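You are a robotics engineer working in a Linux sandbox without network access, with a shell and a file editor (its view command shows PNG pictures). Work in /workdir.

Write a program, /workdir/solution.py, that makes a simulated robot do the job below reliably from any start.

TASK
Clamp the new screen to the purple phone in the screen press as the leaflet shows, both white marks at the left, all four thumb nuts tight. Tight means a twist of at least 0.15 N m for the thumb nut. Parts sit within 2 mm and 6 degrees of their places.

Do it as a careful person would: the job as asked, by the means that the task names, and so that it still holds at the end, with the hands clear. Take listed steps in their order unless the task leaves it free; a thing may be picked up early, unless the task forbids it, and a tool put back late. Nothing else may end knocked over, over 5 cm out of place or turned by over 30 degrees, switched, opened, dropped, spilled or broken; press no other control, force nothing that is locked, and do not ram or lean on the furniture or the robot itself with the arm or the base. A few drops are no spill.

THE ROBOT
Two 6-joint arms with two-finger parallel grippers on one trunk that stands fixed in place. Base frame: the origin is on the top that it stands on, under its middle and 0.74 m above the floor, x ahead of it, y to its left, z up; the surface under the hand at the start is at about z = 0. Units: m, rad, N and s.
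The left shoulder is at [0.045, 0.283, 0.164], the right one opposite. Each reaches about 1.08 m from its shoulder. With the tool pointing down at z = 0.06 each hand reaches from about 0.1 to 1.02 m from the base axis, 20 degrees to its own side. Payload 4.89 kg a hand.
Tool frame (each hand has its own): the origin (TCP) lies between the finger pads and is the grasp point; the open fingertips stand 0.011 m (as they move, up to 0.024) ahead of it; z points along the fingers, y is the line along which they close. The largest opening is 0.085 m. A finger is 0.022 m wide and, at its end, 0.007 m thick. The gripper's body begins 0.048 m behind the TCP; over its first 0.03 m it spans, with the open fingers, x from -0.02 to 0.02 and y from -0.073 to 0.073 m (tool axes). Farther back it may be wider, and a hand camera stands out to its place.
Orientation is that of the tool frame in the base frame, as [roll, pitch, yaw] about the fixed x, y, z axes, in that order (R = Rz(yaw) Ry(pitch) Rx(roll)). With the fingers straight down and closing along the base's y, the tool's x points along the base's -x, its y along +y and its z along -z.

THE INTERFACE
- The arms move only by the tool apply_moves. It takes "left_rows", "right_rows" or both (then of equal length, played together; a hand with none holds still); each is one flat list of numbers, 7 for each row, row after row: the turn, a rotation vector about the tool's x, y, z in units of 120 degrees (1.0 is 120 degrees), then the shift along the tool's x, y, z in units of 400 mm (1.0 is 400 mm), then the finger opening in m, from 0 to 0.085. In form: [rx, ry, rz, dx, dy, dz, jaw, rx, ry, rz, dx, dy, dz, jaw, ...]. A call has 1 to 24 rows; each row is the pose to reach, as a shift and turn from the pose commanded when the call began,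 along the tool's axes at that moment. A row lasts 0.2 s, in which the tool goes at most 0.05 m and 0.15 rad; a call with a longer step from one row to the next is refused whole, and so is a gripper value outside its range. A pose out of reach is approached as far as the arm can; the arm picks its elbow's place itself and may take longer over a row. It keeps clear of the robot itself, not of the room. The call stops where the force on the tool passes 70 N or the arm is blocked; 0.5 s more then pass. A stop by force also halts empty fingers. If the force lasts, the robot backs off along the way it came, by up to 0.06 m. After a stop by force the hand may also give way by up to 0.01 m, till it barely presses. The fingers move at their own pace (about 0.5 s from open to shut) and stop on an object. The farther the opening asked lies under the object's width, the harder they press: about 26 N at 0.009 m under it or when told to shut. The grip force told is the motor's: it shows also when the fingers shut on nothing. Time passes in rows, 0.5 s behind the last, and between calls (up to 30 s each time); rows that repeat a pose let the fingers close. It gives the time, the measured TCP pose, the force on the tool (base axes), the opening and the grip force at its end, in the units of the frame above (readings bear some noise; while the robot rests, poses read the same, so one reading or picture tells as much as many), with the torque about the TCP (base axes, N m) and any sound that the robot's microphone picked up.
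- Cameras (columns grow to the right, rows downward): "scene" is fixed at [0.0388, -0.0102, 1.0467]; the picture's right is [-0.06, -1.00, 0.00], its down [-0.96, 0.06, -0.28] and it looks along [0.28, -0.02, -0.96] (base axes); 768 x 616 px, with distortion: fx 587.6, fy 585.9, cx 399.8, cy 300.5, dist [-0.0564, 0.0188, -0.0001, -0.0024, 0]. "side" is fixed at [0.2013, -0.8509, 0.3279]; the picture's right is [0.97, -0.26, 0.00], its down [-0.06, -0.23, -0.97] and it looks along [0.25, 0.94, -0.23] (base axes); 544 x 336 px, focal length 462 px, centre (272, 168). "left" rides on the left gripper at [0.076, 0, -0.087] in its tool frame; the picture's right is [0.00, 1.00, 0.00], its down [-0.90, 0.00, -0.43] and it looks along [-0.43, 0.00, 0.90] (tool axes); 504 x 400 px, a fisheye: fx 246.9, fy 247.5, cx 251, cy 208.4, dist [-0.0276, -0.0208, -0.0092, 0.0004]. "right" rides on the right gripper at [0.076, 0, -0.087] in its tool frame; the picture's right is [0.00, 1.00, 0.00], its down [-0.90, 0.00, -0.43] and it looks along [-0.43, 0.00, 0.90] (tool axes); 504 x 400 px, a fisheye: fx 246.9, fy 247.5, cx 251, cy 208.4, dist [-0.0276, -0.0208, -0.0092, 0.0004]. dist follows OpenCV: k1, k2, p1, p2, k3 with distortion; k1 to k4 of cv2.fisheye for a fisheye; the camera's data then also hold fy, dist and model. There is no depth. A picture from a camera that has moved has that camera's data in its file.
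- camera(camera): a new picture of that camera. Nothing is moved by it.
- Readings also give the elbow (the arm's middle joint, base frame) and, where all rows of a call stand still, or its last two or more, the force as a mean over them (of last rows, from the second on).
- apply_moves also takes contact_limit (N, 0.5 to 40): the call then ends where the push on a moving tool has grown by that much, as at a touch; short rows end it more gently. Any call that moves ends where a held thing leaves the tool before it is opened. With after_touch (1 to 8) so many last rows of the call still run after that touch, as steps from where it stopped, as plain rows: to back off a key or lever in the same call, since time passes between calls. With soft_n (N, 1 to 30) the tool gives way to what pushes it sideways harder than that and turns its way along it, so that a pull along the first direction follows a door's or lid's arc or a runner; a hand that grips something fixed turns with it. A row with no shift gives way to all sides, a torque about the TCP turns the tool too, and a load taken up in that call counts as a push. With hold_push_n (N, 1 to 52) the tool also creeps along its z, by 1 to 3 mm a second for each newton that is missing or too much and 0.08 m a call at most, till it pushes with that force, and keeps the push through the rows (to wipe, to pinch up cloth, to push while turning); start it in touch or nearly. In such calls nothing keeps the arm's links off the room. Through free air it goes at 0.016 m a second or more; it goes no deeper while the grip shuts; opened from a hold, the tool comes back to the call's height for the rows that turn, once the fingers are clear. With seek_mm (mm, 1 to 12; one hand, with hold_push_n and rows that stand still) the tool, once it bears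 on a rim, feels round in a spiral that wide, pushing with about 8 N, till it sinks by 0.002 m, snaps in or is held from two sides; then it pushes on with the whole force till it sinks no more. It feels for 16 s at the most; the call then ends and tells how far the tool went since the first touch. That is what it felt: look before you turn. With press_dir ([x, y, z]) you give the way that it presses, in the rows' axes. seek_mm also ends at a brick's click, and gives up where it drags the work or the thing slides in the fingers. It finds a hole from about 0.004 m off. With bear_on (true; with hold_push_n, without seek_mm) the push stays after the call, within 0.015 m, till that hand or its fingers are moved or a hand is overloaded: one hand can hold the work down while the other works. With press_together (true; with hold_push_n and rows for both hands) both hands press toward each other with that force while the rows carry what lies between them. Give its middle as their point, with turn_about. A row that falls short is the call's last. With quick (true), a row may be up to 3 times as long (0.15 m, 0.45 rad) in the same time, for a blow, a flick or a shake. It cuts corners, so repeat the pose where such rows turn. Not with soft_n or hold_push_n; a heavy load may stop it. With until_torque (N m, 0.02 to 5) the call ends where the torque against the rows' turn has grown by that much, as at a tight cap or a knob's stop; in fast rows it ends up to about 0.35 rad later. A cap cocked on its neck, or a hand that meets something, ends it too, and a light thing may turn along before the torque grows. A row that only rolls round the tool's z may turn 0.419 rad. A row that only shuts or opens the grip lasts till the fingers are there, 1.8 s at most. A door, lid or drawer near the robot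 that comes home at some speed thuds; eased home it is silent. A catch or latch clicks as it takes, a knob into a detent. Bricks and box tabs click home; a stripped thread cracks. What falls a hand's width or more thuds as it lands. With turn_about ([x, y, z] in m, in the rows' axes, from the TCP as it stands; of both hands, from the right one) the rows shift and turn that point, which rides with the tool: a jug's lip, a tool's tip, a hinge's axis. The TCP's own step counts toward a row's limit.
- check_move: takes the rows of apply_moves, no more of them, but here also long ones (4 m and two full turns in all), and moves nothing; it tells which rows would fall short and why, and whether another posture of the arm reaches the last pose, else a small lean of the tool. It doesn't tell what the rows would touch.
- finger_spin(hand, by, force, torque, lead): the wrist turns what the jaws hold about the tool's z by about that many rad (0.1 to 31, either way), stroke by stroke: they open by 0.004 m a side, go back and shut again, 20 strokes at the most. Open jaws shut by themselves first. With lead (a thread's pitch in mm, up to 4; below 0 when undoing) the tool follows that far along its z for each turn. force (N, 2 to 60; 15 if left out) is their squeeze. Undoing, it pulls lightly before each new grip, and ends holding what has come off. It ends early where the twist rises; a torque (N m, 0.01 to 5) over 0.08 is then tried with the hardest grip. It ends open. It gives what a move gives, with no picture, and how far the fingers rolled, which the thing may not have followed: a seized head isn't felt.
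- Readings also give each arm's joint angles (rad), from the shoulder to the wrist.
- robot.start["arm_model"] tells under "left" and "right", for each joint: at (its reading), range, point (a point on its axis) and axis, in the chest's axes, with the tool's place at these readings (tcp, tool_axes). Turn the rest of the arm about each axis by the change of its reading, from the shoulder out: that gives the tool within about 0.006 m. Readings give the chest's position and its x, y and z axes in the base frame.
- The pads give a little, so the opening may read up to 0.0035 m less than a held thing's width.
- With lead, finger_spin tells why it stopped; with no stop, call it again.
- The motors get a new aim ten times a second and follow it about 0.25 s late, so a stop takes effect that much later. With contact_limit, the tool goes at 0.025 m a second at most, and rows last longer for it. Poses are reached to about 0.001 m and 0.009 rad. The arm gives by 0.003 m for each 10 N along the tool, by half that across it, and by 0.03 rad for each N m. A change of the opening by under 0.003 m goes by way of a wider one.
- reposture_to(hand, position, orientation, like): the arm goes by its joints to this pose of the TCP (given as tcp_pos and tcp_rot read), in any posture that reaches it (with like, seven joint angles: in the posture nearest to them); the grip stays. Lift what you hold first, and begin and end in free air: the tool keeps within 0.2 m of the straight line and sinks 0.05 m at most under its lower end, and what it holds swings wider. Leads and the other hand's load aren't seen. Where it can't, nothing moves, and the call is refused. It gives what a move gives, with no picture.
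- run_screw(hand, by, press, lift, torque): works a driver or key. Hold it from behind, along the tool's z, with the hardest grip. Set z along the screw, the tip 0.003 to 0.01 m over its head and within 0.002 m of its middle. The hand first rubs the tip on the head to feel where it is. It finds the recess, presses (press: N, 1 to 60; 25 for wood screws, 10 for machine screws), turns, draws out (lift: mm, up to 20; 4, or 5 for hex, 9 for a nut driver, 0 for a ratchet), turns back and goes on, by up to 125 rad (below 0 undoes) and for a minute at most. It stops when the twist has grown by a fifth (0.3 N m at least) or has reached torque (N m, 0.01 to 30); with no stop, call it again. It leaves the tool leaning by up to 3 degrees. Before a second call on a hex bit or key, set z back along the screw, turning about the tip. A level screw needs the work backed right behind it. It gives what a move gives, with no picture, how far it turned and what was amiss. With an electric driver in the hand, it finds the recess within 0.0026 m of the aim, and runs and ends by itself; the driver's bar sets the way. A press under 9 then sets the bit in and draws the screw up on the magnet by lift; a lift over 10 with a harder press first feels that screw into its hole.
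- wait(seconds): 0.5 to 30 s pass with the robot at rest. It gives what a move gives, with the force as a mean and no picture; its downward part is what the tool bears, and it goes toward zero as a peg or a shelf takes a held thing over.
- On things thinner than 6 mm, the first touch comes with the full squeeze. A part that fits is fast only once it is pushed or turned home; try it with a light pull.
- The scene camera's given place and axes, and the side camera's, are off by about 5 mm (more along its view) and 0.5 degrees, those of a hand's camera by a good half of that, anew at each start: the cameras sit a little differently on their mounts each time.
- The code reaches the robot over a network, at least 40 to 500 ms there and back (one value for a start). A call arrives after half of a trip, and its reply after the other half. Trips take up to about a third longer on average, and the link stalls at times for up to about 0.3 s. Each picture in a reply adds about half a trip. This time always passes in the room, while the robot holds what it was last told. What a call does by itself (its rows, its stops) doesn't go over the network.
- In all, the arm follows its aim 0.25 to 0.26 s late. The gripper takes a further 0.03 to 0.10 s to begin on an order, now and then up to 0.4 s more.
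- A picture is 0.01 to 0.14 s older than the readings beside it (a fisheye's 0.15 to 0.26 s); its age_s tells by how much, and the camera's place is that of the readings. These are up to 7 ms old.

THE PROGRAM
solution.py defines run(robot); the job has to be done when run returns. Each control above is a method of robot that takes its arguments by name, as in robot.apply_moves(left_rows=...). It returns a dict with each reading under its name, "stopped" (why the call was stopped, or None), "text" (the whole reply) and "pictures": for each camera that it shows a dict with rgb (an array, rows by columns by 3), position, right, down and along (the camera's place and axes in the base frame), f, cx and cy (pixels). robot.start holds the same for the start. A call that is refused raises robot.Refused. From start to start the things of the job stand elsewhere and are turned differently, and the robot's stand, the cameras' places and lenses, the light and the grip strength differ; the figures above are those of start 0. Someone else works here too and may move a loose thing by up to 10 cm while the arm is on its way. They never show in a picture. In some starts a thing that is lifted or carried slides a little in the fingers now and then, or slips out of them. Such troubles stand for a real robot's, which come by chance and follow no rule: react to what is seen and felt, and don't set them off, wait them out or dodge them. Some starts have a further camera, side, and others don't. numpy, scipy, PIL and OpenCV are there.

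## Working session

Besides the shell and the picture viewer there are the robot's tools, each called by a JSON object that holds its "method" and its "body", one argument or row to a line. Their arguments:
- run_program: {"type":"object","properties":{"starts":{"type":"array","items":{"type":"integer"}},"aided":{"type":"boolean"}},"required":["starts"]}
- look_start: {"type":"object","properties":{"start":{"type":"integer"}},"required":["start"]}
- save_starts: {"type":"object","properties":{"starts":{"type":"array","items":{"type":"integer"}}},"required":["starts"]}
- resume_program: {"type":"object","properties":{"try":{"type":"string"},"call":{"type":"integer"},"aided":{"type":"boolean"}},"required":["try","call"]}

Start 0 reads:
t: 0.0
left_tcp_pos: [0.6331, 0.2216, 0.2646]
left_tcp_rot: [-3.141, 0.0, 3.141]
left_wrist_force: [-0.1, 0.1, -0.7]
left_wrist_torque: [0.03, -0.03, 0.0]
left_finger_gap: 0.0853
left_finger_force: 0.1
left_joint angles: [0.11, 0.251, 0.0, 1.496, 1.747, 1.571, 0.112]
left_elbow: [0.1623, 0.4057, 0.5748]
right_tcp_pos: [0.6013, -0.2895, 0.2999]
right_tcp_rot: [3.142, 0.0, -3.142]
right_wrist_force: [0.0, -0.3, -1.0]
right_wrist_torque: [0.01, -0.06, 0.0]
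right_finger_gap: 0.0853
right_finger_force: 0.1
right_joint angles: [-0.007, 0.119, 0.0, 1.564, 1.684, 1.571, -0.007]
right_elbow: [0.1108, -0.412, 0.5867]
chest position: [-0.0001, 0.0002, 0.1639]
chest axes: [[1.0, 0.0004, 0.0], [-0.0004, 1.0, 0.0], [0.0, 0.0, 1.0]]
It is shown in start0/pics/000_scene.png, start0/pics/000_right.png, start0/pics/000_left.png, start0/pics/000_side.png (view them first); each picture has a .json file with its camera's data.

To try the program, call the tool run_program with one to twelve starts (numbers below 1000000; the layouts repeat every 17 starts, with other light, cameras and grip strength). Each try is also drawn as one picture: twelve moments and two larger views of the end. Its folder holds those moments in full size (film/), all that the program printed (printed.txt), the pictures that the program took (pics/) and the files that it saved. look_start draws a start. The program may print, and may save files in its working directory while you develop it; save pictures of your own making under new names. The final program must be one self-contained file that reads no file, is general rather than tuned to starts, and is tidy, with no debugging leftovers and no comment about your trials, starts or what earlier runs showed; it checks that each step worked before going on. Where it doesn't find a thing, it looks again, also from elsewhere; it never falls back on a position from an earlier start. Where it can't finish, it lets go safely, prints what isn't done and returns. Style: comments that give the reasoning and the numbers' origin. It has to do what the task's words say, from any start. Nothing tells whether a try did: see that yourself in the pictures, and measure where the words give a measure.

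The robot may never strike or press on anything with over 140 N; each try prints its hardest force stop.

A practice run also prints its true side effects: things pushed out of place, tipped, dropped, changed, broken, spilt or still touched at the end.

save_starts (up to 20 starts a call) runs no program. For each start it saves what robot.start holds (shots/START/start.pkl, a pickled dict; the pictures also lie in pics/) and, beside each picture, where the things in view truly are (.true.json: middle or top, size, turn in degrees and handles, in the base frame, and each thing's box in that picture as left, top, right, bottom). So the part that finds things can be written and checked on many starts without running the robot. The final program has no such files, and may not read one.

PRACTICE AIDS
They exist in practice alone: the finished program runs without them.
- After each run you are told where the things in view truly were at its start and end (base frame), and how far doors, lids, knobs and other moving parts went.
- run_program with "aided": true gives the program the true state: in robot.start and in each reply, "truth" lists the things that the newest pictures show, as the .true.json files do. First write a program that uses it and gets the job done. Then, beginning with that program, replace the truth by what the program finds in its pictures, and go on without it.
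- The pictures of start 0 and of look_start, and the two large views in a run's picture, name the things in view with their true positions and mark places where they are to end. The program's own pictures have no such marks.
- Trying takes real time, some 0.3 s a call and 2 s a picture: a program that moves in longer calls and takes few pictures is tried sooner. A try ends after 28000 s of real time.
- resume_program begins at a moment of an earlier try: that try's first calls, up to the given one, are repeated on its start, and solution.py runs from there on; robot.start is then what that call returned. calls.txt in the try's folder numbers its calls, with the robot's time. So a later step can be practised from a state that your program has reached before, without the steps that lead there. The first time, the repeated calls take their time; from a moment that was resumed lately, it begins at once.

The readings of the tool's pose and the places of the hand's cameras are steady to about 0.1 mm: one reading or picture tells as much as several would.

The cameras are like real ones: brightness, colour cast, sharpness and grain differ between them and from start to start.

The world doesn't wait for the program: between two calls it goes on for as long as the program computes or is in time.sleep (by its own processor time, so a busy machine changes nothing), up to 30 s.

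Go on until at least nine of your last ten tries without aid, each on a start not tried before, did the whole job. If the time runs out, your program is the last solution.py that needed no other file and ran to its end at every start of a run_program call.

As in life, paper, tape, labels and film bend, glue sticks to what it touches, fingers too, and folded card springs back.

```bash
cd /workdir; ls -laR . | head -50; for f in start0/pics/*.json; do echo $f; cat $f; echo; done; nproc; free -g; python3 -c "import cv2, numpy, scipy; print(cv2.__version__, numpy.__version__, scipy.__version__)"
```

```text
.:
total 16
drwxr-xr-x  4 agent agent 4096 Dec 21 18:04 .
drwxr-xr-x 22 root  root  4096 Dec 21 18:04 ..
drwxr-xr-x  2 agent agent 4096 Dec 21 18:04 pics
drwxr-xr-x  3 agent agent 4096 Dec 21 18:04 start0

./pics:
total 8
drwxr-xr-x 2 agent agent 4096 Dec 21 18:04 .
drwxr-xr-x 4 agent agent 4096 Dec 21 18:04 ..

./start0:
total 12
drwxr-xr-x 3 agent agent 4096 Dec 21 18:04 .
drwxr-xr-x 4 agent agent 4096 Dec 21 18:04 ..
drwxr-xr-x 2 agent agent 4096 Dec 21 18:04 pics

./start0/pics:
total 1380
drwxr-xr-x 2 agent agent   4096 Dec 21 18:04 .
drwxr-xr-x 3 agent agent   4096 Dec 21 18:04 ..
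-rw-r--r-- 1 agent agent    270 Jan  1  1970 000_left.json
-rw-r--r-- 1 agent agent 274284 Jan  1  1970 000_left.png
-rw-r--r-- 1 agent agent    275 Jan  1  1970 000_right.json
-rw-r--r-- 1 agent agent 268943 Jan  1  1970 000_right.png
-rw-r--r-- 1 agent agent    280 Jan  1  1970 000_scene.json
-rw-r--r-- 1 agent agent 586489 Jan  1  1970 000_scene.png
-rw-r--r-- 1 agent agent    199 Jan  1  1970 000_side.json
-rw-r--r-- 1 agent agent 252387 Jan  1  1970 000_side.png
start0/pics/000_left.json
{"position": [0.5568, 0.2219, 0.3513], "right": [-0.001, 1.0, -0.0004], "down": [0.903, 0.001, 0.4295], "along": [0.4295, 0.0001, -0.903], "f": 246.9, "cx": 251.0, "cy": 208.4, "fy": 247.5, "dist": [-0.0276, -0.0208, -0.0092, 0.0004], "model": "fisheye", "age_s": 0.208}
start0/pics/000_right.json
{"position": [0.5244, -0.2888, 0.3866], "right": [-0.0009, 1.0, -0.0003], "down": [0.9029, 0.0009, 0.4299], "along": [0.4299, 0.0002, -0.9029], "f": 246.9, "cx": 251.0, "cy": 208.4, "fy": 247.5, "dist": [-0.0276, -0.0208, -0.0092, 0.0004], "model": "fisheye", "age_s": 0.183}
start0/pics/000_scene.json
{"position": [0.0388, -0.0102, 1.0467], "right": [-0.0606, -0.9982, 0.0], "down": [-0.9595, 0.0582, -0.2756], "along": [0.2751, -0.0167, -0.9613], "f": 587.6, "cx": 399.8, "cy": 300.5, "fy": 585.9, "dist": [-0.0564, 0.0188, -0.0001, -0.0024, 0], "model": "radial", "age_s": 0.127}
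start0/pics/000_side.json
{"position": [0.2013, -0.8509, 0.3279], "right": [0.9669, -0.2552, 0.0], "down": [-0.0594, -0.2251, -0.9725], "along": [0.2482, 0.9403, -0.2328], "f": 461.6, "cx": 272.0, "cy": 168.0, "age_s": 0.126}
2
               total        used        free      shared  buff/cache   available
Mem:               3           0           3           0           0           3
Swap:              0           0           0
4.12.0 2.3.5 1.16.1
```

View /workdir/start0/pics/000_scene.png

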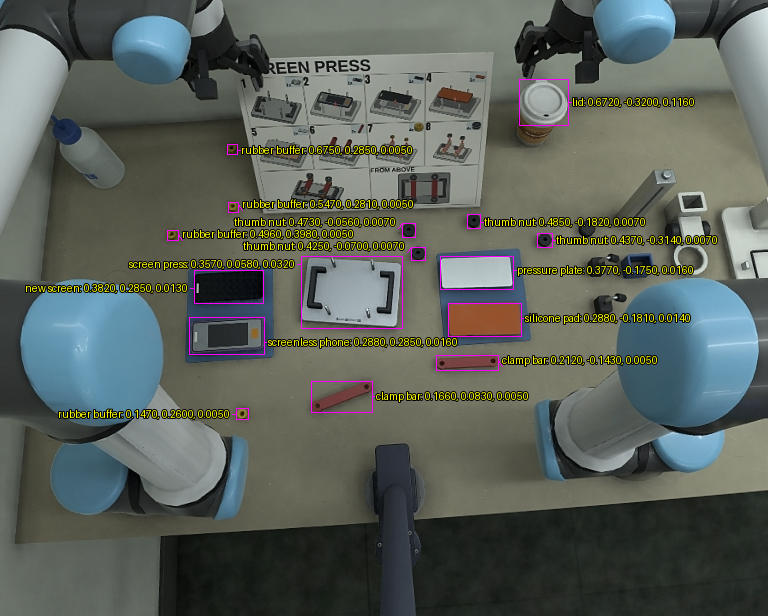

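View /workdir/start0/pics/000_right.png

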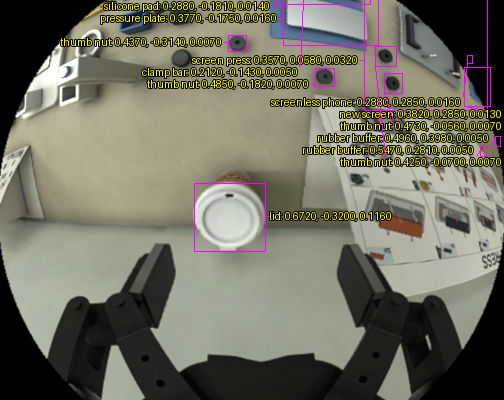

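View /workdir/start0/pics/000_left.png

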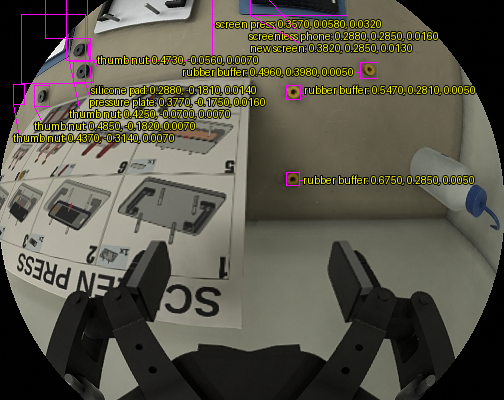

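View /workdir/start0/pics/000_side.png

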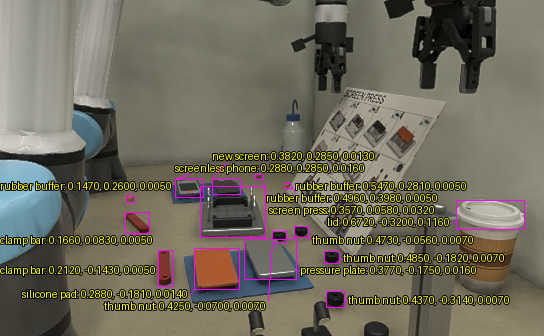

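{"method": "save_starts", "body": {
  "starts": [0,1,2,3,4,5,6,7,8,9,10,11,12,13,14,15,16]
}}

```text
shots/0: start.pkl, pics/000_scene.true.json, pics/000_right.true.json, pics/000_left.true.json, pics/000_side.true.json
shots/1: start.pkl, pics/000_scene.true.json, pics/000_right.true.json, pics/000_left.true.json, pics/000_side.true.json
shots/2: start.pkl, pics/000_scene.true.json, pics/000_right.true.json, pics/000_left.true.json, pics/000_side.true.json
shots/3: start.pkl, pics/000_scene.true.json, pics/000_right.true.json, pics/000_left.true.json, pics/000_side.true.json
shots/4: start.pkl, pics/000_scene.true.json, pics/000_right.true.json, pics/000_left.true.json, pics/000_side.true.json
shots/5: start.pkl, pics/000_scene.true.json, pics/000_right.true.json, pics/000_left.true.json, pics/000_side.true.json
shots/6: start.pkl, pics/000_scene.true.json, pics/000_right.true.json, pics/000_left.true.json, pics/000_side.true.json
shots/7: start.pkl, pics/000_scene.true.json, pics/000_right.true.json, pics/000_left.true.json, pics/000_side.true.json
shots/8: start.pkl, pics/000_scene.true.json, pics/000_right.true.json, pics/000_left.true.json, pics/000_side.true.json
shots/9: start.pkl, pics/000_scene.true.json, pics/000_right.true.json, pics/000_left.true.json, pics/000_side.true.json
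shots/10: start.pkl, pics/000_scene.true.json, pics/000_right.true.json, pics/000_left.true.json, pics/000_side.true.json
shots/11: start.pkl, pics/000_scene.true.json, pics/000_right.true.json, pics/000_left.true.json, pics/000_side.true.json
shots/12: start.pkl, pics/000_scene.true.json, pics/000_right.true.json, pics/000_left.true.json, pics/000_side.true.json
shots/13: start.pkl, pics/000_scene.true.json, pics/000_right.true.json, pics/000_left.true.json, pics/000_side.true.json
shots/14: start.pkl, pics/000_scene.true.json, pics/000_right.true.json, pics/000_left.true.json, pics/000_side.true.json
shots/15: start.pkl, pics/000_scene.true.json, pics/000_right.true.json, pics/000_left.true.json, pics/000_side.true.json
shots/16: start.pkl, pics/000_scene.true.json, pics/000_right.true.json, pics/000_left.true.json, pics/000_side.true.json
```

```bash
cd /workdir; ls -R shots/0; cat shots/0/pics/000_scene.true.json; echo; python3 -c "
import pickle
s=pickle.load(open('shots/0/start.pkl','rb'))
for k,v in s.items():
    if k=='pictures':
        for c,p in v.items(): print(c,{kk:(vv.shape if hasattr(vv,'shape') else vv) for kk,vv in p.items()})
    else: print(k, v)
"
```

```text
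shots/0:
pics
start.pkl

shots/0/pics:
000_left.json
000_left.png
000_left.true.json
000_right.json
000_right.png
000_right.true.json
000_scene.json
000_scene.png
000_scene.true.json
000_side.json
000_side.png
000_side.true.json
{"time_s": 0.0, "things": [{"name": "screen press", "centre": [0.357, 0.058, 0.032], "size": [0.176, 0.124, 0.064], "yaw": -98.0, "tilt": 0, "foot_top_z": [0.0, 0.064], "box": [301, 256, 402, 328]}, {"name": "screenless phone", "centre": [0.288, 0.285, 0.016], "size": [0.132, 0.06, 0.008], "yaw": -90.0, "tilt": 0, "foot_top_z": [0.012, 0.02], "box": [189, 317, 264, 354]}, {"name": "new screen", "centre": [0.382, 0.285, 0.013], "size": [0.128, 0.056, 0.002], "yaw": -90.0, "tilt": 0, "foot_top_z": [0.012, 0.014], "box": [194, 270, 263, 303]}, {"name": "silicone pad", "centre": [0.288, -0.181, 0.014], "size": [0.131, 0.059, 0.004], "yaw": -93.0, "tilt": 0, "foot_top_z": [0.012, 0.016], "box": [448, 303, 521, 336]}, {"name": "pressure plate", "centre": [0.377, -0.175, 0.016], "size": [0.131, 0.059, 0.008], "yaw": -92.0, "tilt": 0, "foot_top_z": [0.012, 0.02], "box": [440, 256, 513, 289]}, {"name": "clamp bar", "centre": [0.166, 0.083, 0.005], "size": [0.02, 0.112, 0.01], "yaw": 18.0, "tilt": 0, "foot_top_z": [0.0, 0.01], "box": [311, 381, 372, 412]}, {"name": "clamp bar", "centre": [0.212, -0.143, 0.005], "size": [0.02, 0.112, 0.01], "yaw": -1.0, "tilt": 0, "foot_top_z": [0.0, 0.01], "box": [436, 355, 498, 370]}, {"name": "rubber buffer", "centre": [0.147, 0.26, 0.005], "size": [0.018, 0.018, 0.01], "yaw": -9.0, "tilt": 0, "foot_top_z": [0.0, 0.01], "box": [236, 408, 248, 419]}, {"name": "rubber buffer", "centre": [0.496, 0.398, 0.005], "size": [0.018, 0.018, 0.01], "yaw": -124.0, "tilt": 0, "foot_top_z": [0.0, 0.01], "box": [167, 230, 178, 240]}, {"name":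 "rubber buffer", "centre": [0.547, 0.281, 0.005], "size": [0.018, 0.018, 0.01], "yaw": 107.0, "tilt": 0, "foot_top_z": [0.0, 0.01], "box": [228, 202, 238, 212]}, {"name": "rubber buffer", "centre": [0.675, 0.285, 0.005], "size": [0.018, 0.018, 0.01], "yaw": 6.0, "tilt": 0, "foot_top_z": [0.0, 0.01], "box": [227, 144, 237, 154]}, {"name": "thumb nut", "centre": [0.473, -0.056, 0.007], "size": [0.025, 0.025, 0.014], "yaw": -49.0, "tilt": 0, "foot_top_z": [0.0, 0.014], "box": [402, 223, 415, 237]}, {"name": "thumb nut", "centre": [0.425, -0.07, 0.007], "size": [0.025, 0.025, 0.014], "yaw": 1.0, "tilt": 0, "foot_top_z": [0.0, 0.014], "box": [411, 247, 425, 260]}, {"name": "thumb nut", "centre": [0.485, -0.182, 0.007], "size": [0.025, 0.025, 0.014], "yaw": 83.0, "tilt": 0, "foot_top_z": [0.0, 0.014], "box": [467, 214, 480, 228]}, {"name": "thumb nut", "centre": [0.437, -0.314, 0.007], "size": [0.025, 0.025, 0.014], "yaw": 161.0, "tilt": 0, "foot_top_z": [0.0, 0.014], "box": [537, 233, 552, 247]}, {"name": "lid", "centre": [0.672, -0.32, 0.116], "size": [0.095, 0.097, 0.016], "yaw": -94.0, "tilt": 0, "foot_top_z": [0.108, 0.124], "handles": [[0.717, -0.323, 0.113]], "box": [519, 79, 568, 125]}]}
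stopped None
text t: 0.0
left_tcp_pos: [0.6331, 0.2216, 0.2646]
left_tcp_rot: [-3.141, 0.0, 3.141]
left_wrist_force: [-0.1, 0.1, -0.7]
left_wrist_torque: [0.03, -0.03, 0.0]
left_finger_gap: 0.0853
left_finger_force: 0.1
left_joint angles: [0.11, 0.251, 0.0, 1.496, 1.747, 1.571, 0.112]
left_elbow: [0.1623, 0.4057, 0.5748]
right_tcp_pos: [0.6013, -0.2895, 0.2999]
right_tcp_rot: [3.142, 0.0, -3.142]
right_wrist_force: [0.0, -0.3, -1.0]
right_wrist_torque: [0.01, -0.06, 0.0]
right_finger_gap: 0.0853
right_finger_force: 0.1
right_joint angles: [-0.007, 0.119, 0.0, 1.564, 1.684, 1.571, -0.007]
right_elbow: [0.1108, -0.412, 0.5867]
chest position: [-0.0001, 0.0002, 0.1639]
chest axes: [[1.0, 0.0004, 0.0], [-0.0004, 1.0, 0.0], [0.0, 0.0, 1.0]]
t 0.0
left_tcp_pos [0.6331, 0.2216, 0.2646]
left_tcp_rot [-3.141, 0.0, 3.141]
left_wrist_force [-0.1, 0.1, -0.7]
left_wrist_torque [0.03, -0.03, 0.0]
left_finger_gap 0.0853
left_finger_force 0.1
left_joint angles [0.11, 0.251, 0.0, 1.496, 1.747, 1.571, 0.112]
left_elbow [0.1623, 0.4057, 0.5748]
right_tcp_pos [0.6013, -0.2895, 0.2999]
right_tcp_rot [3.142, 0.0, -3.142]
right_wrist_force [0.0, -0.3, -1.0]
right_wrist_torque [0.01, -0.06, 0.0]
right_finger_gap 0.0853
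right_finger_force 0.1
right_joint angles [-0.007, 0.119, 0.0, 1.564, 1.684, 1.571, -0.007]
right_elbow [0.1108, -0.412, 0.5867]
chest position [-0.0001, 0.0002, 0.1639]
chest axes [[1.0, 0.0004, 0.0], [-0.0004, 1.0, 0.0], [0.0, 0.0, 1.0]]
scene {'position': (3,), 'right': (3,), 'down': (3,), 'along': (3,), 'f': 587.6, 'cx': 399.8, 'cy': 300.5, 'fy': 585.9, 'dist': (5,), 'model': 'radial', 'age_s': 0.127, 'rgb': (616, 768, 3)}
right {'position': (3,), 'right': (3,), 'down': (3,), 'along': (3,), 'f': 246.9, 'cx': 251.0, 'cy': 208.4, 'fy': 247.5, 'dist': (4,), 'model': 'fisheye', 'age_s': 0.183, 'rgb': (400, 504, 3)}
left {'position': (3,), 'right': (3,), 'down': (3,), 'along': (3,), 'f': 246.9, 'cx': 251.0, 'cy': 208.4, 'fy': 247.5, 'dist': (4,), 'model': 'fisheye', 'age_s': 0.208, 'rgb': (400, 504, 3)}
side {'position': (3,), 'right': (3,), 'down': (3,), 'along': (3,), 'f': 461.6, 'cx': 272.0, 'cy': 168.0, 'age_s': 0.126, 'rgb': (336, 544, 3)}
arm_model {'left': {'at': [0.11083, 0.2515, 0.0, 1.4961, 1.74742, 1.5708, 0.11118], 'range': [[-2.96706, 2.96706], [-1.65806, 1.95477], [0.0, 0.0], [0.03491, 2.86234], [-1.15192, 4.76475], [-2.96706, 2.96706], [-3.05433, 3.05433]], 'point': [[0.06, 0.42, 0.0], [0.0447, 0.2828, 0.0], [0.0447, 0.2828, 0.0], [0.1643, 0.4014, 0.4117], [0.5479, 0.3587, 0.3427], [0.5338, 0.2325, 0.3427], [0.6332, 0.2214, 0.2427]], 'axis': [[0.0, 0.0, -1.0], [0.1106, 0.9939, 0.0], [0.0, 0.0, 0.0], [0.1106, 0.9939, 0.0], [-0.1106, -0.9939, 0.0], [0.9939, -0.1106, 0.0], [0.0001, 0.0001, 1.0]], 'slides': [False, False, False, False, False, False, False], 'tcp': [0.6332, 0.2214, 0.1007], 'tool_axes': [[-1.0, -0.0004, 0.0001], [-0.0004, 1.0, -0.0001], [-0.0001, -0.0001, -1.0]]}, 'right': {'at': [-0.00698, 0.11938, 0.0, 1.56399, 1.68337, 1.5708, -0.00733], 'range':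 [[-2.96706, 2.96706], [-1.65806, 1.95477], [0.0, 0.0], [0.03491, 2.86234], [-1.15192, 4.76475], [-2.96706, 2.96706], [-3.05433, 3.05433]], 'point': [[0.06, -0.42, 0.0], [0.061, -0.282, 0.0], [0.061, -0.282, 0.0], [0.1107, -0.4133, 0.422], [0.5002, -0.416, 0.3779], [0.5011, -0.289, 0.3779], [0.6011, -0.2897, 0.2779]], 'axis': [[0.0, 0.0, 1.0], [0.0069, 1.0, 0.0], [0.0, 0.0, 0.0], [0.0069, 1.0, 0.0], [-0.0069, -1.0, 0.0], [-1.0, 0.0069, 0.0], [0.0, -0.0001, -1.0]], 'slides': [False, False, False, False, False, False, False], 'tcp': [0.6011, -0.2898, 0.1359], 'tool_axes': [[-1.0, -0.0004, 0.0], [-0.0004, 1.0, -0.0001], [0.0, -0.0001, -1.0]]}}
```

```bash
cd /workdir; mkdir -p tmp; python3 -c "
import cv2
im=cv2.imread('shots/0/pics/000_scene.png')
cv2.imwrite('tmp/a.png',cv2.resize(im[40:220,230:500],None,fx=5,fy=5,interpolation=cv2.INTER_CUBIC))
cv2.imwrite('tmp/b.png',cv2.resize(im[200:430,160:570],None,fx=3.5,fy=3.5,interpolation=cv2.INTER_CUBIC))
"
```

```text
(no output)
```

View /workdir/tmp/a.png

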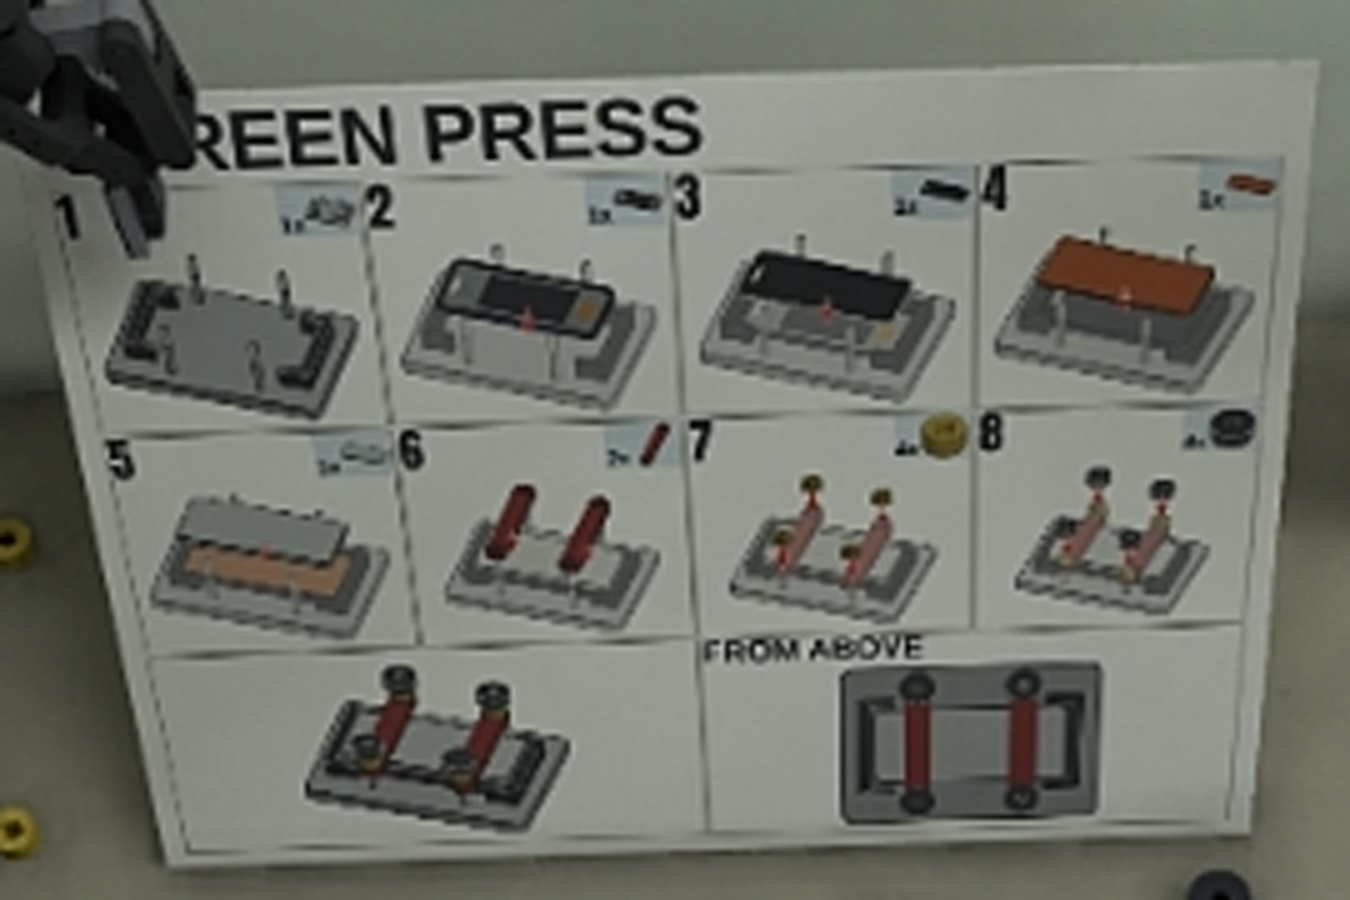

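View /workdir/tmp/b.png

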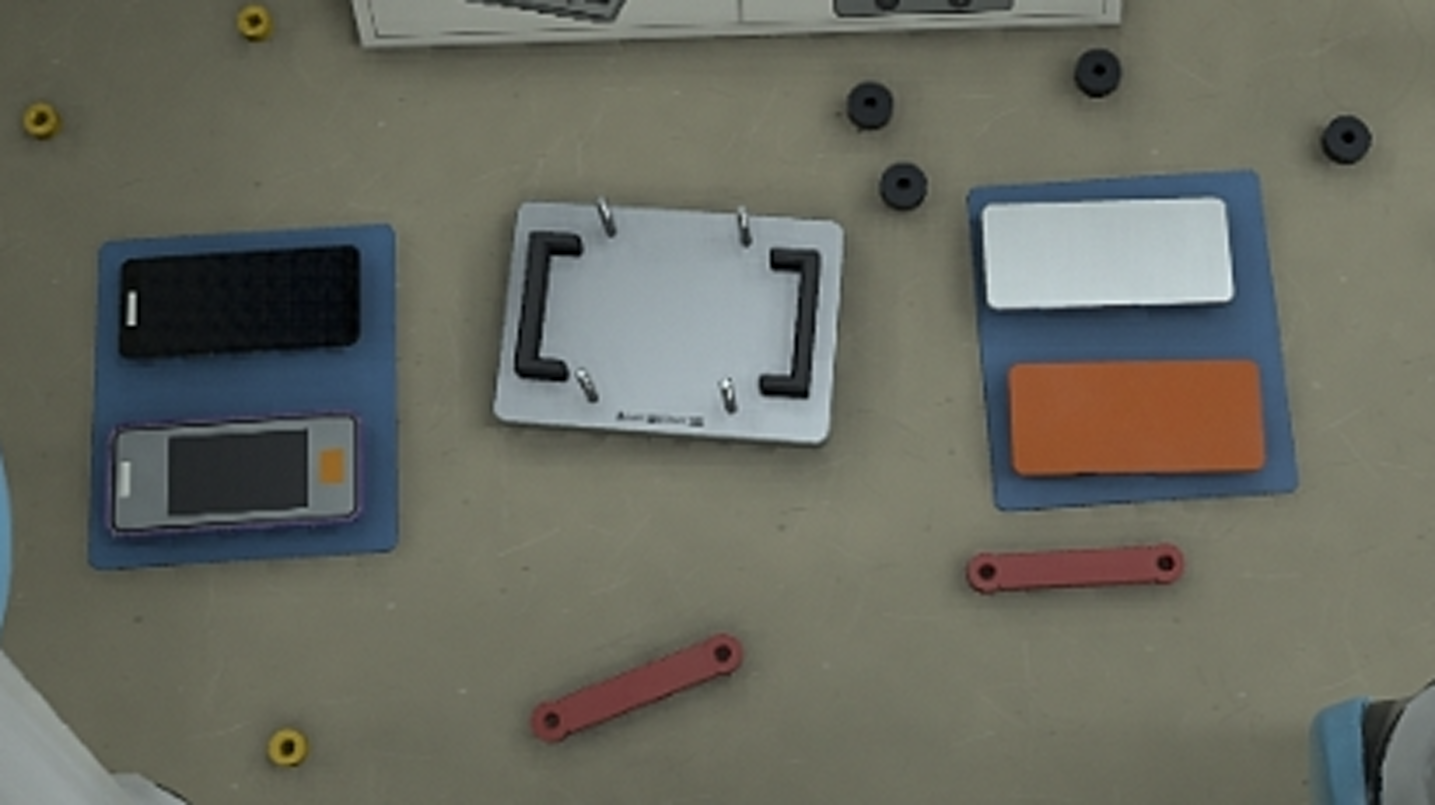

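```bash
cd /workdir; python3 -c "
import cv2, numpy as np
for g in range(0,17,4):
    ims=[cv2.imread(f'shots/{i}/pics/000_scene.png') for i in range(g+1,min(g+5,17))]
    if not ims: break
    ims=[cv2.resize(i,(768,616)) for i in ims]
    while len(ims)<4: ims.append(ims[0]*0)
    cv2.imwrite(f'tmp/m{g}.png',np.vstack([np.hstack(ims[:2]),np.hstack(ims[2:])]))
"
python3 -c "
import json,pickle
for i in range(17):
    s=pickle.load(open(f'/workdir/shots/{i}/start.pkl','rb'))
    t=json.load(open(f'/workdir/shots/{i}/pics/000_scene.true.json'))
    print(i, list(s['pictures']), s['pictures']['scene']['rgb'].shape, s['pictures']['scene']['position'], s['chest position'], s['left_tcp_pos'], s['right_tcp_pos'])
    print('   ', '; '.join(f\"{x['name'].split()[-1]} {x['centre'][0]:.3f},{x['centre'][1]:.3f} {x['yaw']:.0f}\" for x in t['things']))
"
```

```text
0 ['scene', 'right', 'left', 'side'] (616, 768, 3) [ 0.0388 -0.0102  1.0467] [-0.0001, 0.0002, 0.1639] [0.6331, 0.2216, 0.2646] [0.6013, -0.2895, 0.2999]
    press 0.357,0.058 -98; phone 0.288,0.285 -90; screen 0.382,0.285 -90; pad 0.288,-0.181 -93; plate 0.377,-0.175 -92; bar 0.166,0.083 18; bar 0.212,-0.143 -1; buffer 0.147,0.260 -9; buffer 0.496,0.398 -124; buffer 0.547,0.281 107; buffer 0.675,0.285 6; nut 0.473,-0.056 -49; nut 0.425,-0.070 1; nut 0.485,-0.182 83; nut 0.437,-0.314 161; lid 0.672,-0.320 -94
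1 ['scene', 'right', 'left', 'side'] (616, 768, 3) [-0.1041 -0.0232  1.0811] [-0.0001, 0.0001, 0.1642] [0.5992, 0.2, 0.3464] [0.5883, -0.3879, 0.2519]
    press 0.333,0.008 -87; phone 0.239,0.232 -100; screen 0.332,0.235 -90; pad 0.238,-0.235 -90; plate 0.330,-0.238 -93; bar 0.121,0.103 119; bar 0.092,-0.040 -169; buffer 0.428,0.141 85; buffer 0.441,0.035 169; buffer 0.416,0.202 154; buffer 0.146,0.020 64; nut 0.435,-0.073 -128; nut 0.367,-0.126 90; nut 0.410,-0.235 96; nut 0.445,-0.138 52; lid 0.622,-0.370 -94
2 ['scene', 'right', 'left', 'side'] (616, 768, 3) [-0.0076 -0.0857  1.1754] [0.0001, 0.0001, 0.164] [0.5971, 0.1815, 0.2714] [0.6659, -0.437, 0.2666]
    press 0.366,-0.036 -70; phone 0.288,0.185 -90; screen 0.382,0.185 -90; pad 0.286,-0.283 -90; plate 0.379,-0.278 -88; bar 0.159,0.016 -84; bar 0.060,-0.159 -135; buffer 0.217,0.179 -109; buffer 0.516,0.099 -170; buffer 0.494,0.303 -129; buffer 0.496,-0.156 54; nut 0.492,-0.084 54; nut 0.505,-0.202 -122; nut 0.511,-0.265 16; nut 0.529,-0.383 8; lid 0.671,-0.420 -94
3 ['scene', 'right', 'left', 'side'] (616, 768, 3) [ 0.0144 -0.1605  1.0349] [0.0001, -0.0001, 0.1641] [0.6695, 0.3532, 0.2757] [0.5478, -0.1208, 0.3429]
    press 0.365,0.082 -90; phone 0.288,0.285 -90; screen 0.382,0.285 -90; pad 0.288,-0.185 -90; plate 0.382,-0.185 -90; bar 0.272,0.412 -78; bar 0.136,0.194 -3; buffer 0.509,0.147 -42; buffer 0.488,0.315 56; buffer 0.232,0.141 16; buffer 0.467,0.178 -151; nut 0.346,-0.052 71; nut 0.440,-0.054 -111; nut 0.543,-0.233 -127; nut 0.494,-0.131 102; bottle 0.650,0.549 -120
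4 ['scene', 'right', 'left', 'side'] (616, 768, 3) [0.3991 0.5912 1.0774] [-0.0002, 0.0002, 0.1641] [0.2048, 0.7887, 0.3228] [0.4748, 0.0016, 0.329]
    press 0.421,0.355 170; phone 0.288,0.585 -90; screen 0.379,0.586 -90; pad 0.287,0.115 -92; plate 0.376,0.116 -90; bar 0.208,0.296 -87; bar 0.219,0.179 174; buffer 0.156,0.521 -25; buffer 0.110,0.600 177; buffer 0.289,0.490 135; buffer 0.372,0.227 -160; nut 0.501,0.232 -158; nut 0.502,0.175 -59; nut 0.476,0.123 145; nut 0.394,-0.059 -48; lid 0.671,-0.020 -94
5 ['scene', 'right', 'left', 'side'] (616, 768, 3) [0.0561 0.1279 1.0859] [-0.0001, -0.0, 0.164] [0.5484, 0.1183, 0.3239] [0.5939, -0.3218, 0.2433]
    press 0.321,-0.046 -100; phone 0.288,0.185 -90; screen 0.382,0.185 -90; pad 0.288,-0.285 -90; plate 0.379,-0.296 -87; bar 0.102,0.043 149; bar 0.182,-0.151 174; buffer 0.436,0.358 55; buffer 0.454,0.202 149; buffer 0.549,0.306 85; buffer 0.337,0.088 -111; nut 0.454,-0.130 84; nut 0.471,-0.174 104; nut 0.482,-0.299 100; nut 0.513,-0.371 -180; lid 0.672,-0.420 -94
6 ['scene', 'right', 'left', 'side'] (616, 768, 3) [ 0.0452 -0.2529  0.9893] [-0.0002, 0.0001, 0.164] [0.6077, 0.2478, 0.3469] [0.5334, -0.1739, 0.3331]
    press 0.385,0.097 91; phone 0.288,0.285 -90; screen 0.382,0.285 -90; pad 0.291,-0.186 -93; plate 0.382,-0.185 -90; bar 0.185,-0.017 72; bar 0.281,0.076 -167; buffer 0.461,0.323 -161; buffer 0.374,-0.036 121; buffer 0.214,0.115 -178; buffer 0.262,0.173 -17; nut 0.490,0.029 50; nut 0.422,-0.037 -29; nut 0.508,-0.069 -136; nut 0.319,-0.325 -89; lid 0.671,-0.320 -94
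7 ['scene', 'right', 'left', 'side'] (616, 768, 3) [0.4932 0.4767 1.0663] [-0.0001, -0.0001, 0.164] [0.2049, 0.7867, 0.3251] [0.4748, 0.0116, 0.2673]
    press 0.313,0.382 -73; phone 0.238,0.585 -90; screen 0.332,0.585 -90; pad 0.239,0.110 -89; plate 0.332,0.115 -90; bar 0.399,0.251 91; bar 0.131,0.264 -94; buffer 0.163,0.677 55; buffer 0.202,0.719 106; buffer 0.333,0.734 31; buffer 0.125,0.540 -145; nut 0.435,0.394 -22; nut 0.442,0.202 15; nut 0.540,0.116 -156; nut 0.411,0.127 -82; lid 0.621,-0.020 -94
8 ['scene', 'right', 'left', 'side'] (616, 768, 3) [-0.1644  0.0812  1.4003] [0.0002, 0.0, 0.164] [0.5581, 0.25, 0.3161] [0.5726, -0.3168, 0.3147]
    press 0.361,0.061 74; phone 0.291,0.289 -86; screen 0.382,0.285 -90; pad 0.290,-0.190 -94; plate 0.382,-0.185 -90; bar 0.153,0.012 27; bar 0.225,-0.071 180; buffer 0.542,0.316 -137; buffer 0.488,0.313 -70; buffer 0.165,0.199 -8; buffer 0.217,0.126 -128; nut 0.482,0.059 -167; nut 0.452,-0.086 129; nut 0.469,-0.178 -135; nut 0.496,-0.277 -163; lid 0.672,-0.320 -94
9 ['scene', 'right', 'left', 'side'] (616, 768, 3) [-0.1022  0.0092  0.8359] [-0.0, 0.0001, 0.1639] [0.5221, 0.2054, 0.2877] [0.6627, -0.3074, 0.2666]
    press 0.320,0.087 -79; phone 0.286,0.273 -91; screen 0.382,0.285 -90; pad 0.288,-0.183 -96; plate 0.382,-0.185 -90; bar 0.107,-0.073 -73; bar 0.252,-0.060 -102; buffer 0.329,0.401 56; buffer 0.259,0.397 -113; buffer 0.468,-0.010 -1; buffer 0.178,0.034 -122; nut 0.453,0.086 174; nut 0.471,-0.058 -177; nut 0.496,-0.204 -135; nut 0.539,-0.258 -28; lid 0.672,-0.320 -94
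10 ['scene', 'right', 'left', 'side'] (616, 768, 3) [ 0.0736 -0.1372  1.049 ] [-0.0001, 0.0, 0.1639] [0.538, 0.159, 0.304] [0.5123, -0.2291, 0.3132]
    press 0.310,0.000 -90; phone 0.234,0.239 -86; screen 0.332,0.235 -90; pad 0.238,-0.235 -90; plate 0.332,-0.240 -93; bar 0.166,-0.064 1; bar 0.458,0.035 175; buffer 0.358,0.345 -4; buffer 0.415,0.249 23; buffer 0.459,0.231 90; buffer 0.411,0.055 91; nut 0.435,-0.086 -80; nut 0.434,-0.143 -83; nut 0.460,-0.216 89; nut 0.425,-0.379 19; lid 0.621,-0.370 -94
11 ['scene', 'right', 'left', 'side'] (616, 768, 3) [-0.0031 -0.0975  1.0403] [0.0001, 0.0, 0.1639] [0.5525, 0.0964, 0.2655] [0.625, -0.3534, 0.2455]
    press 0.360,-0.050 -90; phone 0.288,0.185 -90; screen 0.382,0.185 -90; pad 0.284,-0.280 -93; plate 0.382,-0.285 -90; bar 0.137,0.148 -19; bar 0.357,-0.177 88; buffer 0.519,0.315 -80; buffer 0.464,0.139 161; buffer 0.239,0.302 20; buffer 0.233,0.041 176; nut 0.469,-0.051 75; nut 0.481,-0.104 -76; nut 0.458,-0.231 -52; nut 0.465,-0.309 57; lid 0.672,-0.420 -94
12 ['scene', 'right', 'left', 'side'] (616, 768, 3) [ 0.3794 -0.5818  0.714 ] [-0.0001, 0.0, 0.1639] [0.5321, 0.3992, 0.3049] [0.5598, -0.0356, 0.3388]
    press 0.286,0.135 -92; phone 0.236,0.332 -91; screen 0.332,0.335 -90; pad 0.238,-0.135 -90; plate 0.332,-0.135 -90; bar 0.260,0.463 -43; bar 0.124,0.171 60; buffer 0.406,0.232 170; buffer 0.390,0.033 -93; buffer 0.464,0.100 -154; buffer 0.393,0.298 119; nut 0.451,0.139 89; nut 0.445,0.049 -8; nut 0.434,-0.053 -75; nut 0.419,-0.215 123; leaflet 0.591,0.100 -90
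13 ['scene', 'right', 'left', 'side'] (616, 768, 3) [ 0.0121 -0.0775  1.0539] [-0.0001, -0.0001, 0.1641] [0.6052, 0.2645, 0.2763] [0.52, -0.2106, 0.2742]
    press 0.320,0.087 -97; phone 0.241,0.340 -89; screen 0.332,0.335 -90; pad 0.238,-0.135 -90; plate 0.332,-0.135 -90; bar 0.100,0.125 56; bar 0.131,0.010 -7; buffer 0.048,0.211 -84; buffer 0.315,0.480 -38; buffer 0.433,0.178 -151; buffer 0.482,0.396 -18; nut 0.438,0.016 -53; nut 0.454,-0.137 96; nut 0.518,-0.179 -55; nut 0.459,-0.246 -28; lid 0.621,-0.270 -94
14 ['scene', 'right', 'left', 'side'] (616, 768, 3) [ 0.1919 -0.7185  0.6571] [-0.0001, -0.0001, 0.1641] [0.6108, 0.228, 0.3064] [0.5761, -0.255, 0.2501]
    press 0.320,0.071 -105; phone 0.289,0.277 -89; screen 0.382,0.285 -90; pad 0.288,-0.185 -90; plate 0.382,-0.185 -90; bar 0.162,0.221 162; bar 0.123,-0.021 136; buffer 0.415,0.203 -39; buffer 0.135,0.332 -153; buffer 0.164,0.129 -18; buffer 0.466,0.153 -77; nut 0.473,0.016 63; nut 0.420,-0.062 21; nut 0.484,-0.062 -67; nut 0.484,-0.187 84; lid 0.671,-0.320 -94
15 ['scene', 'right', 'left', 'side'] (616, 768, 3) [ 0.0951 -0.255   1.0585] [-0.0, -0.0, 0.164] [0.5615, 0.2097, 0.3013] [0.5734, -0.2664, 0.2793]
    press 0.367,0.033 -92; phone 0.289,0.283 -85; screen 0.382,0.285 -90; pad 0.288,-0.178 -83; plate 0.382,-0.192 -93; bar 0.187,-0.010 -144; bar 0.120,0.172 -33; buffer 0.261,0.166 20; buffer 0.462,0.091 -97; buffer 0.505,0.089 166; buffer 0.323,0.408 -140; nut 0.505,-0.060 94; nut 0.467,-0.136 136; nut 0.517,-0.227 -170; nut 0.471,-0.196 6; lid 0.671,-0.320 -94
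16 ['scene', 'right', 'left', 'side'] (616, 768, 3) [ 0.0148 -0.0443  1.0584] [0.0002, -0.0001, 0.1641] [0.5452, 0.4173, 0.2593] [0.5474, -0.1228, 0.3231]
    press 0.350,0.182 -89; phone 0.292,0.373 -94; screen 0.382,0.385 -90; pad 0.288,-0.085 -90; plate 0.380,-0.092 -91; bar 0.154,0.250 -127; bar 0.127,0.007 -150; buffer 0.441,0.535 41; buffer 0.449,0.130 95; buffer 0.197,0.070 135; buffer 0.477,0.487 -16; nut 0.463,0.033 -2; nut 0.313,0.040 129; nut 0.524,-0.046 -21; nut 0.489,-0.094 0; lid 0.671,-0.220 -94
```

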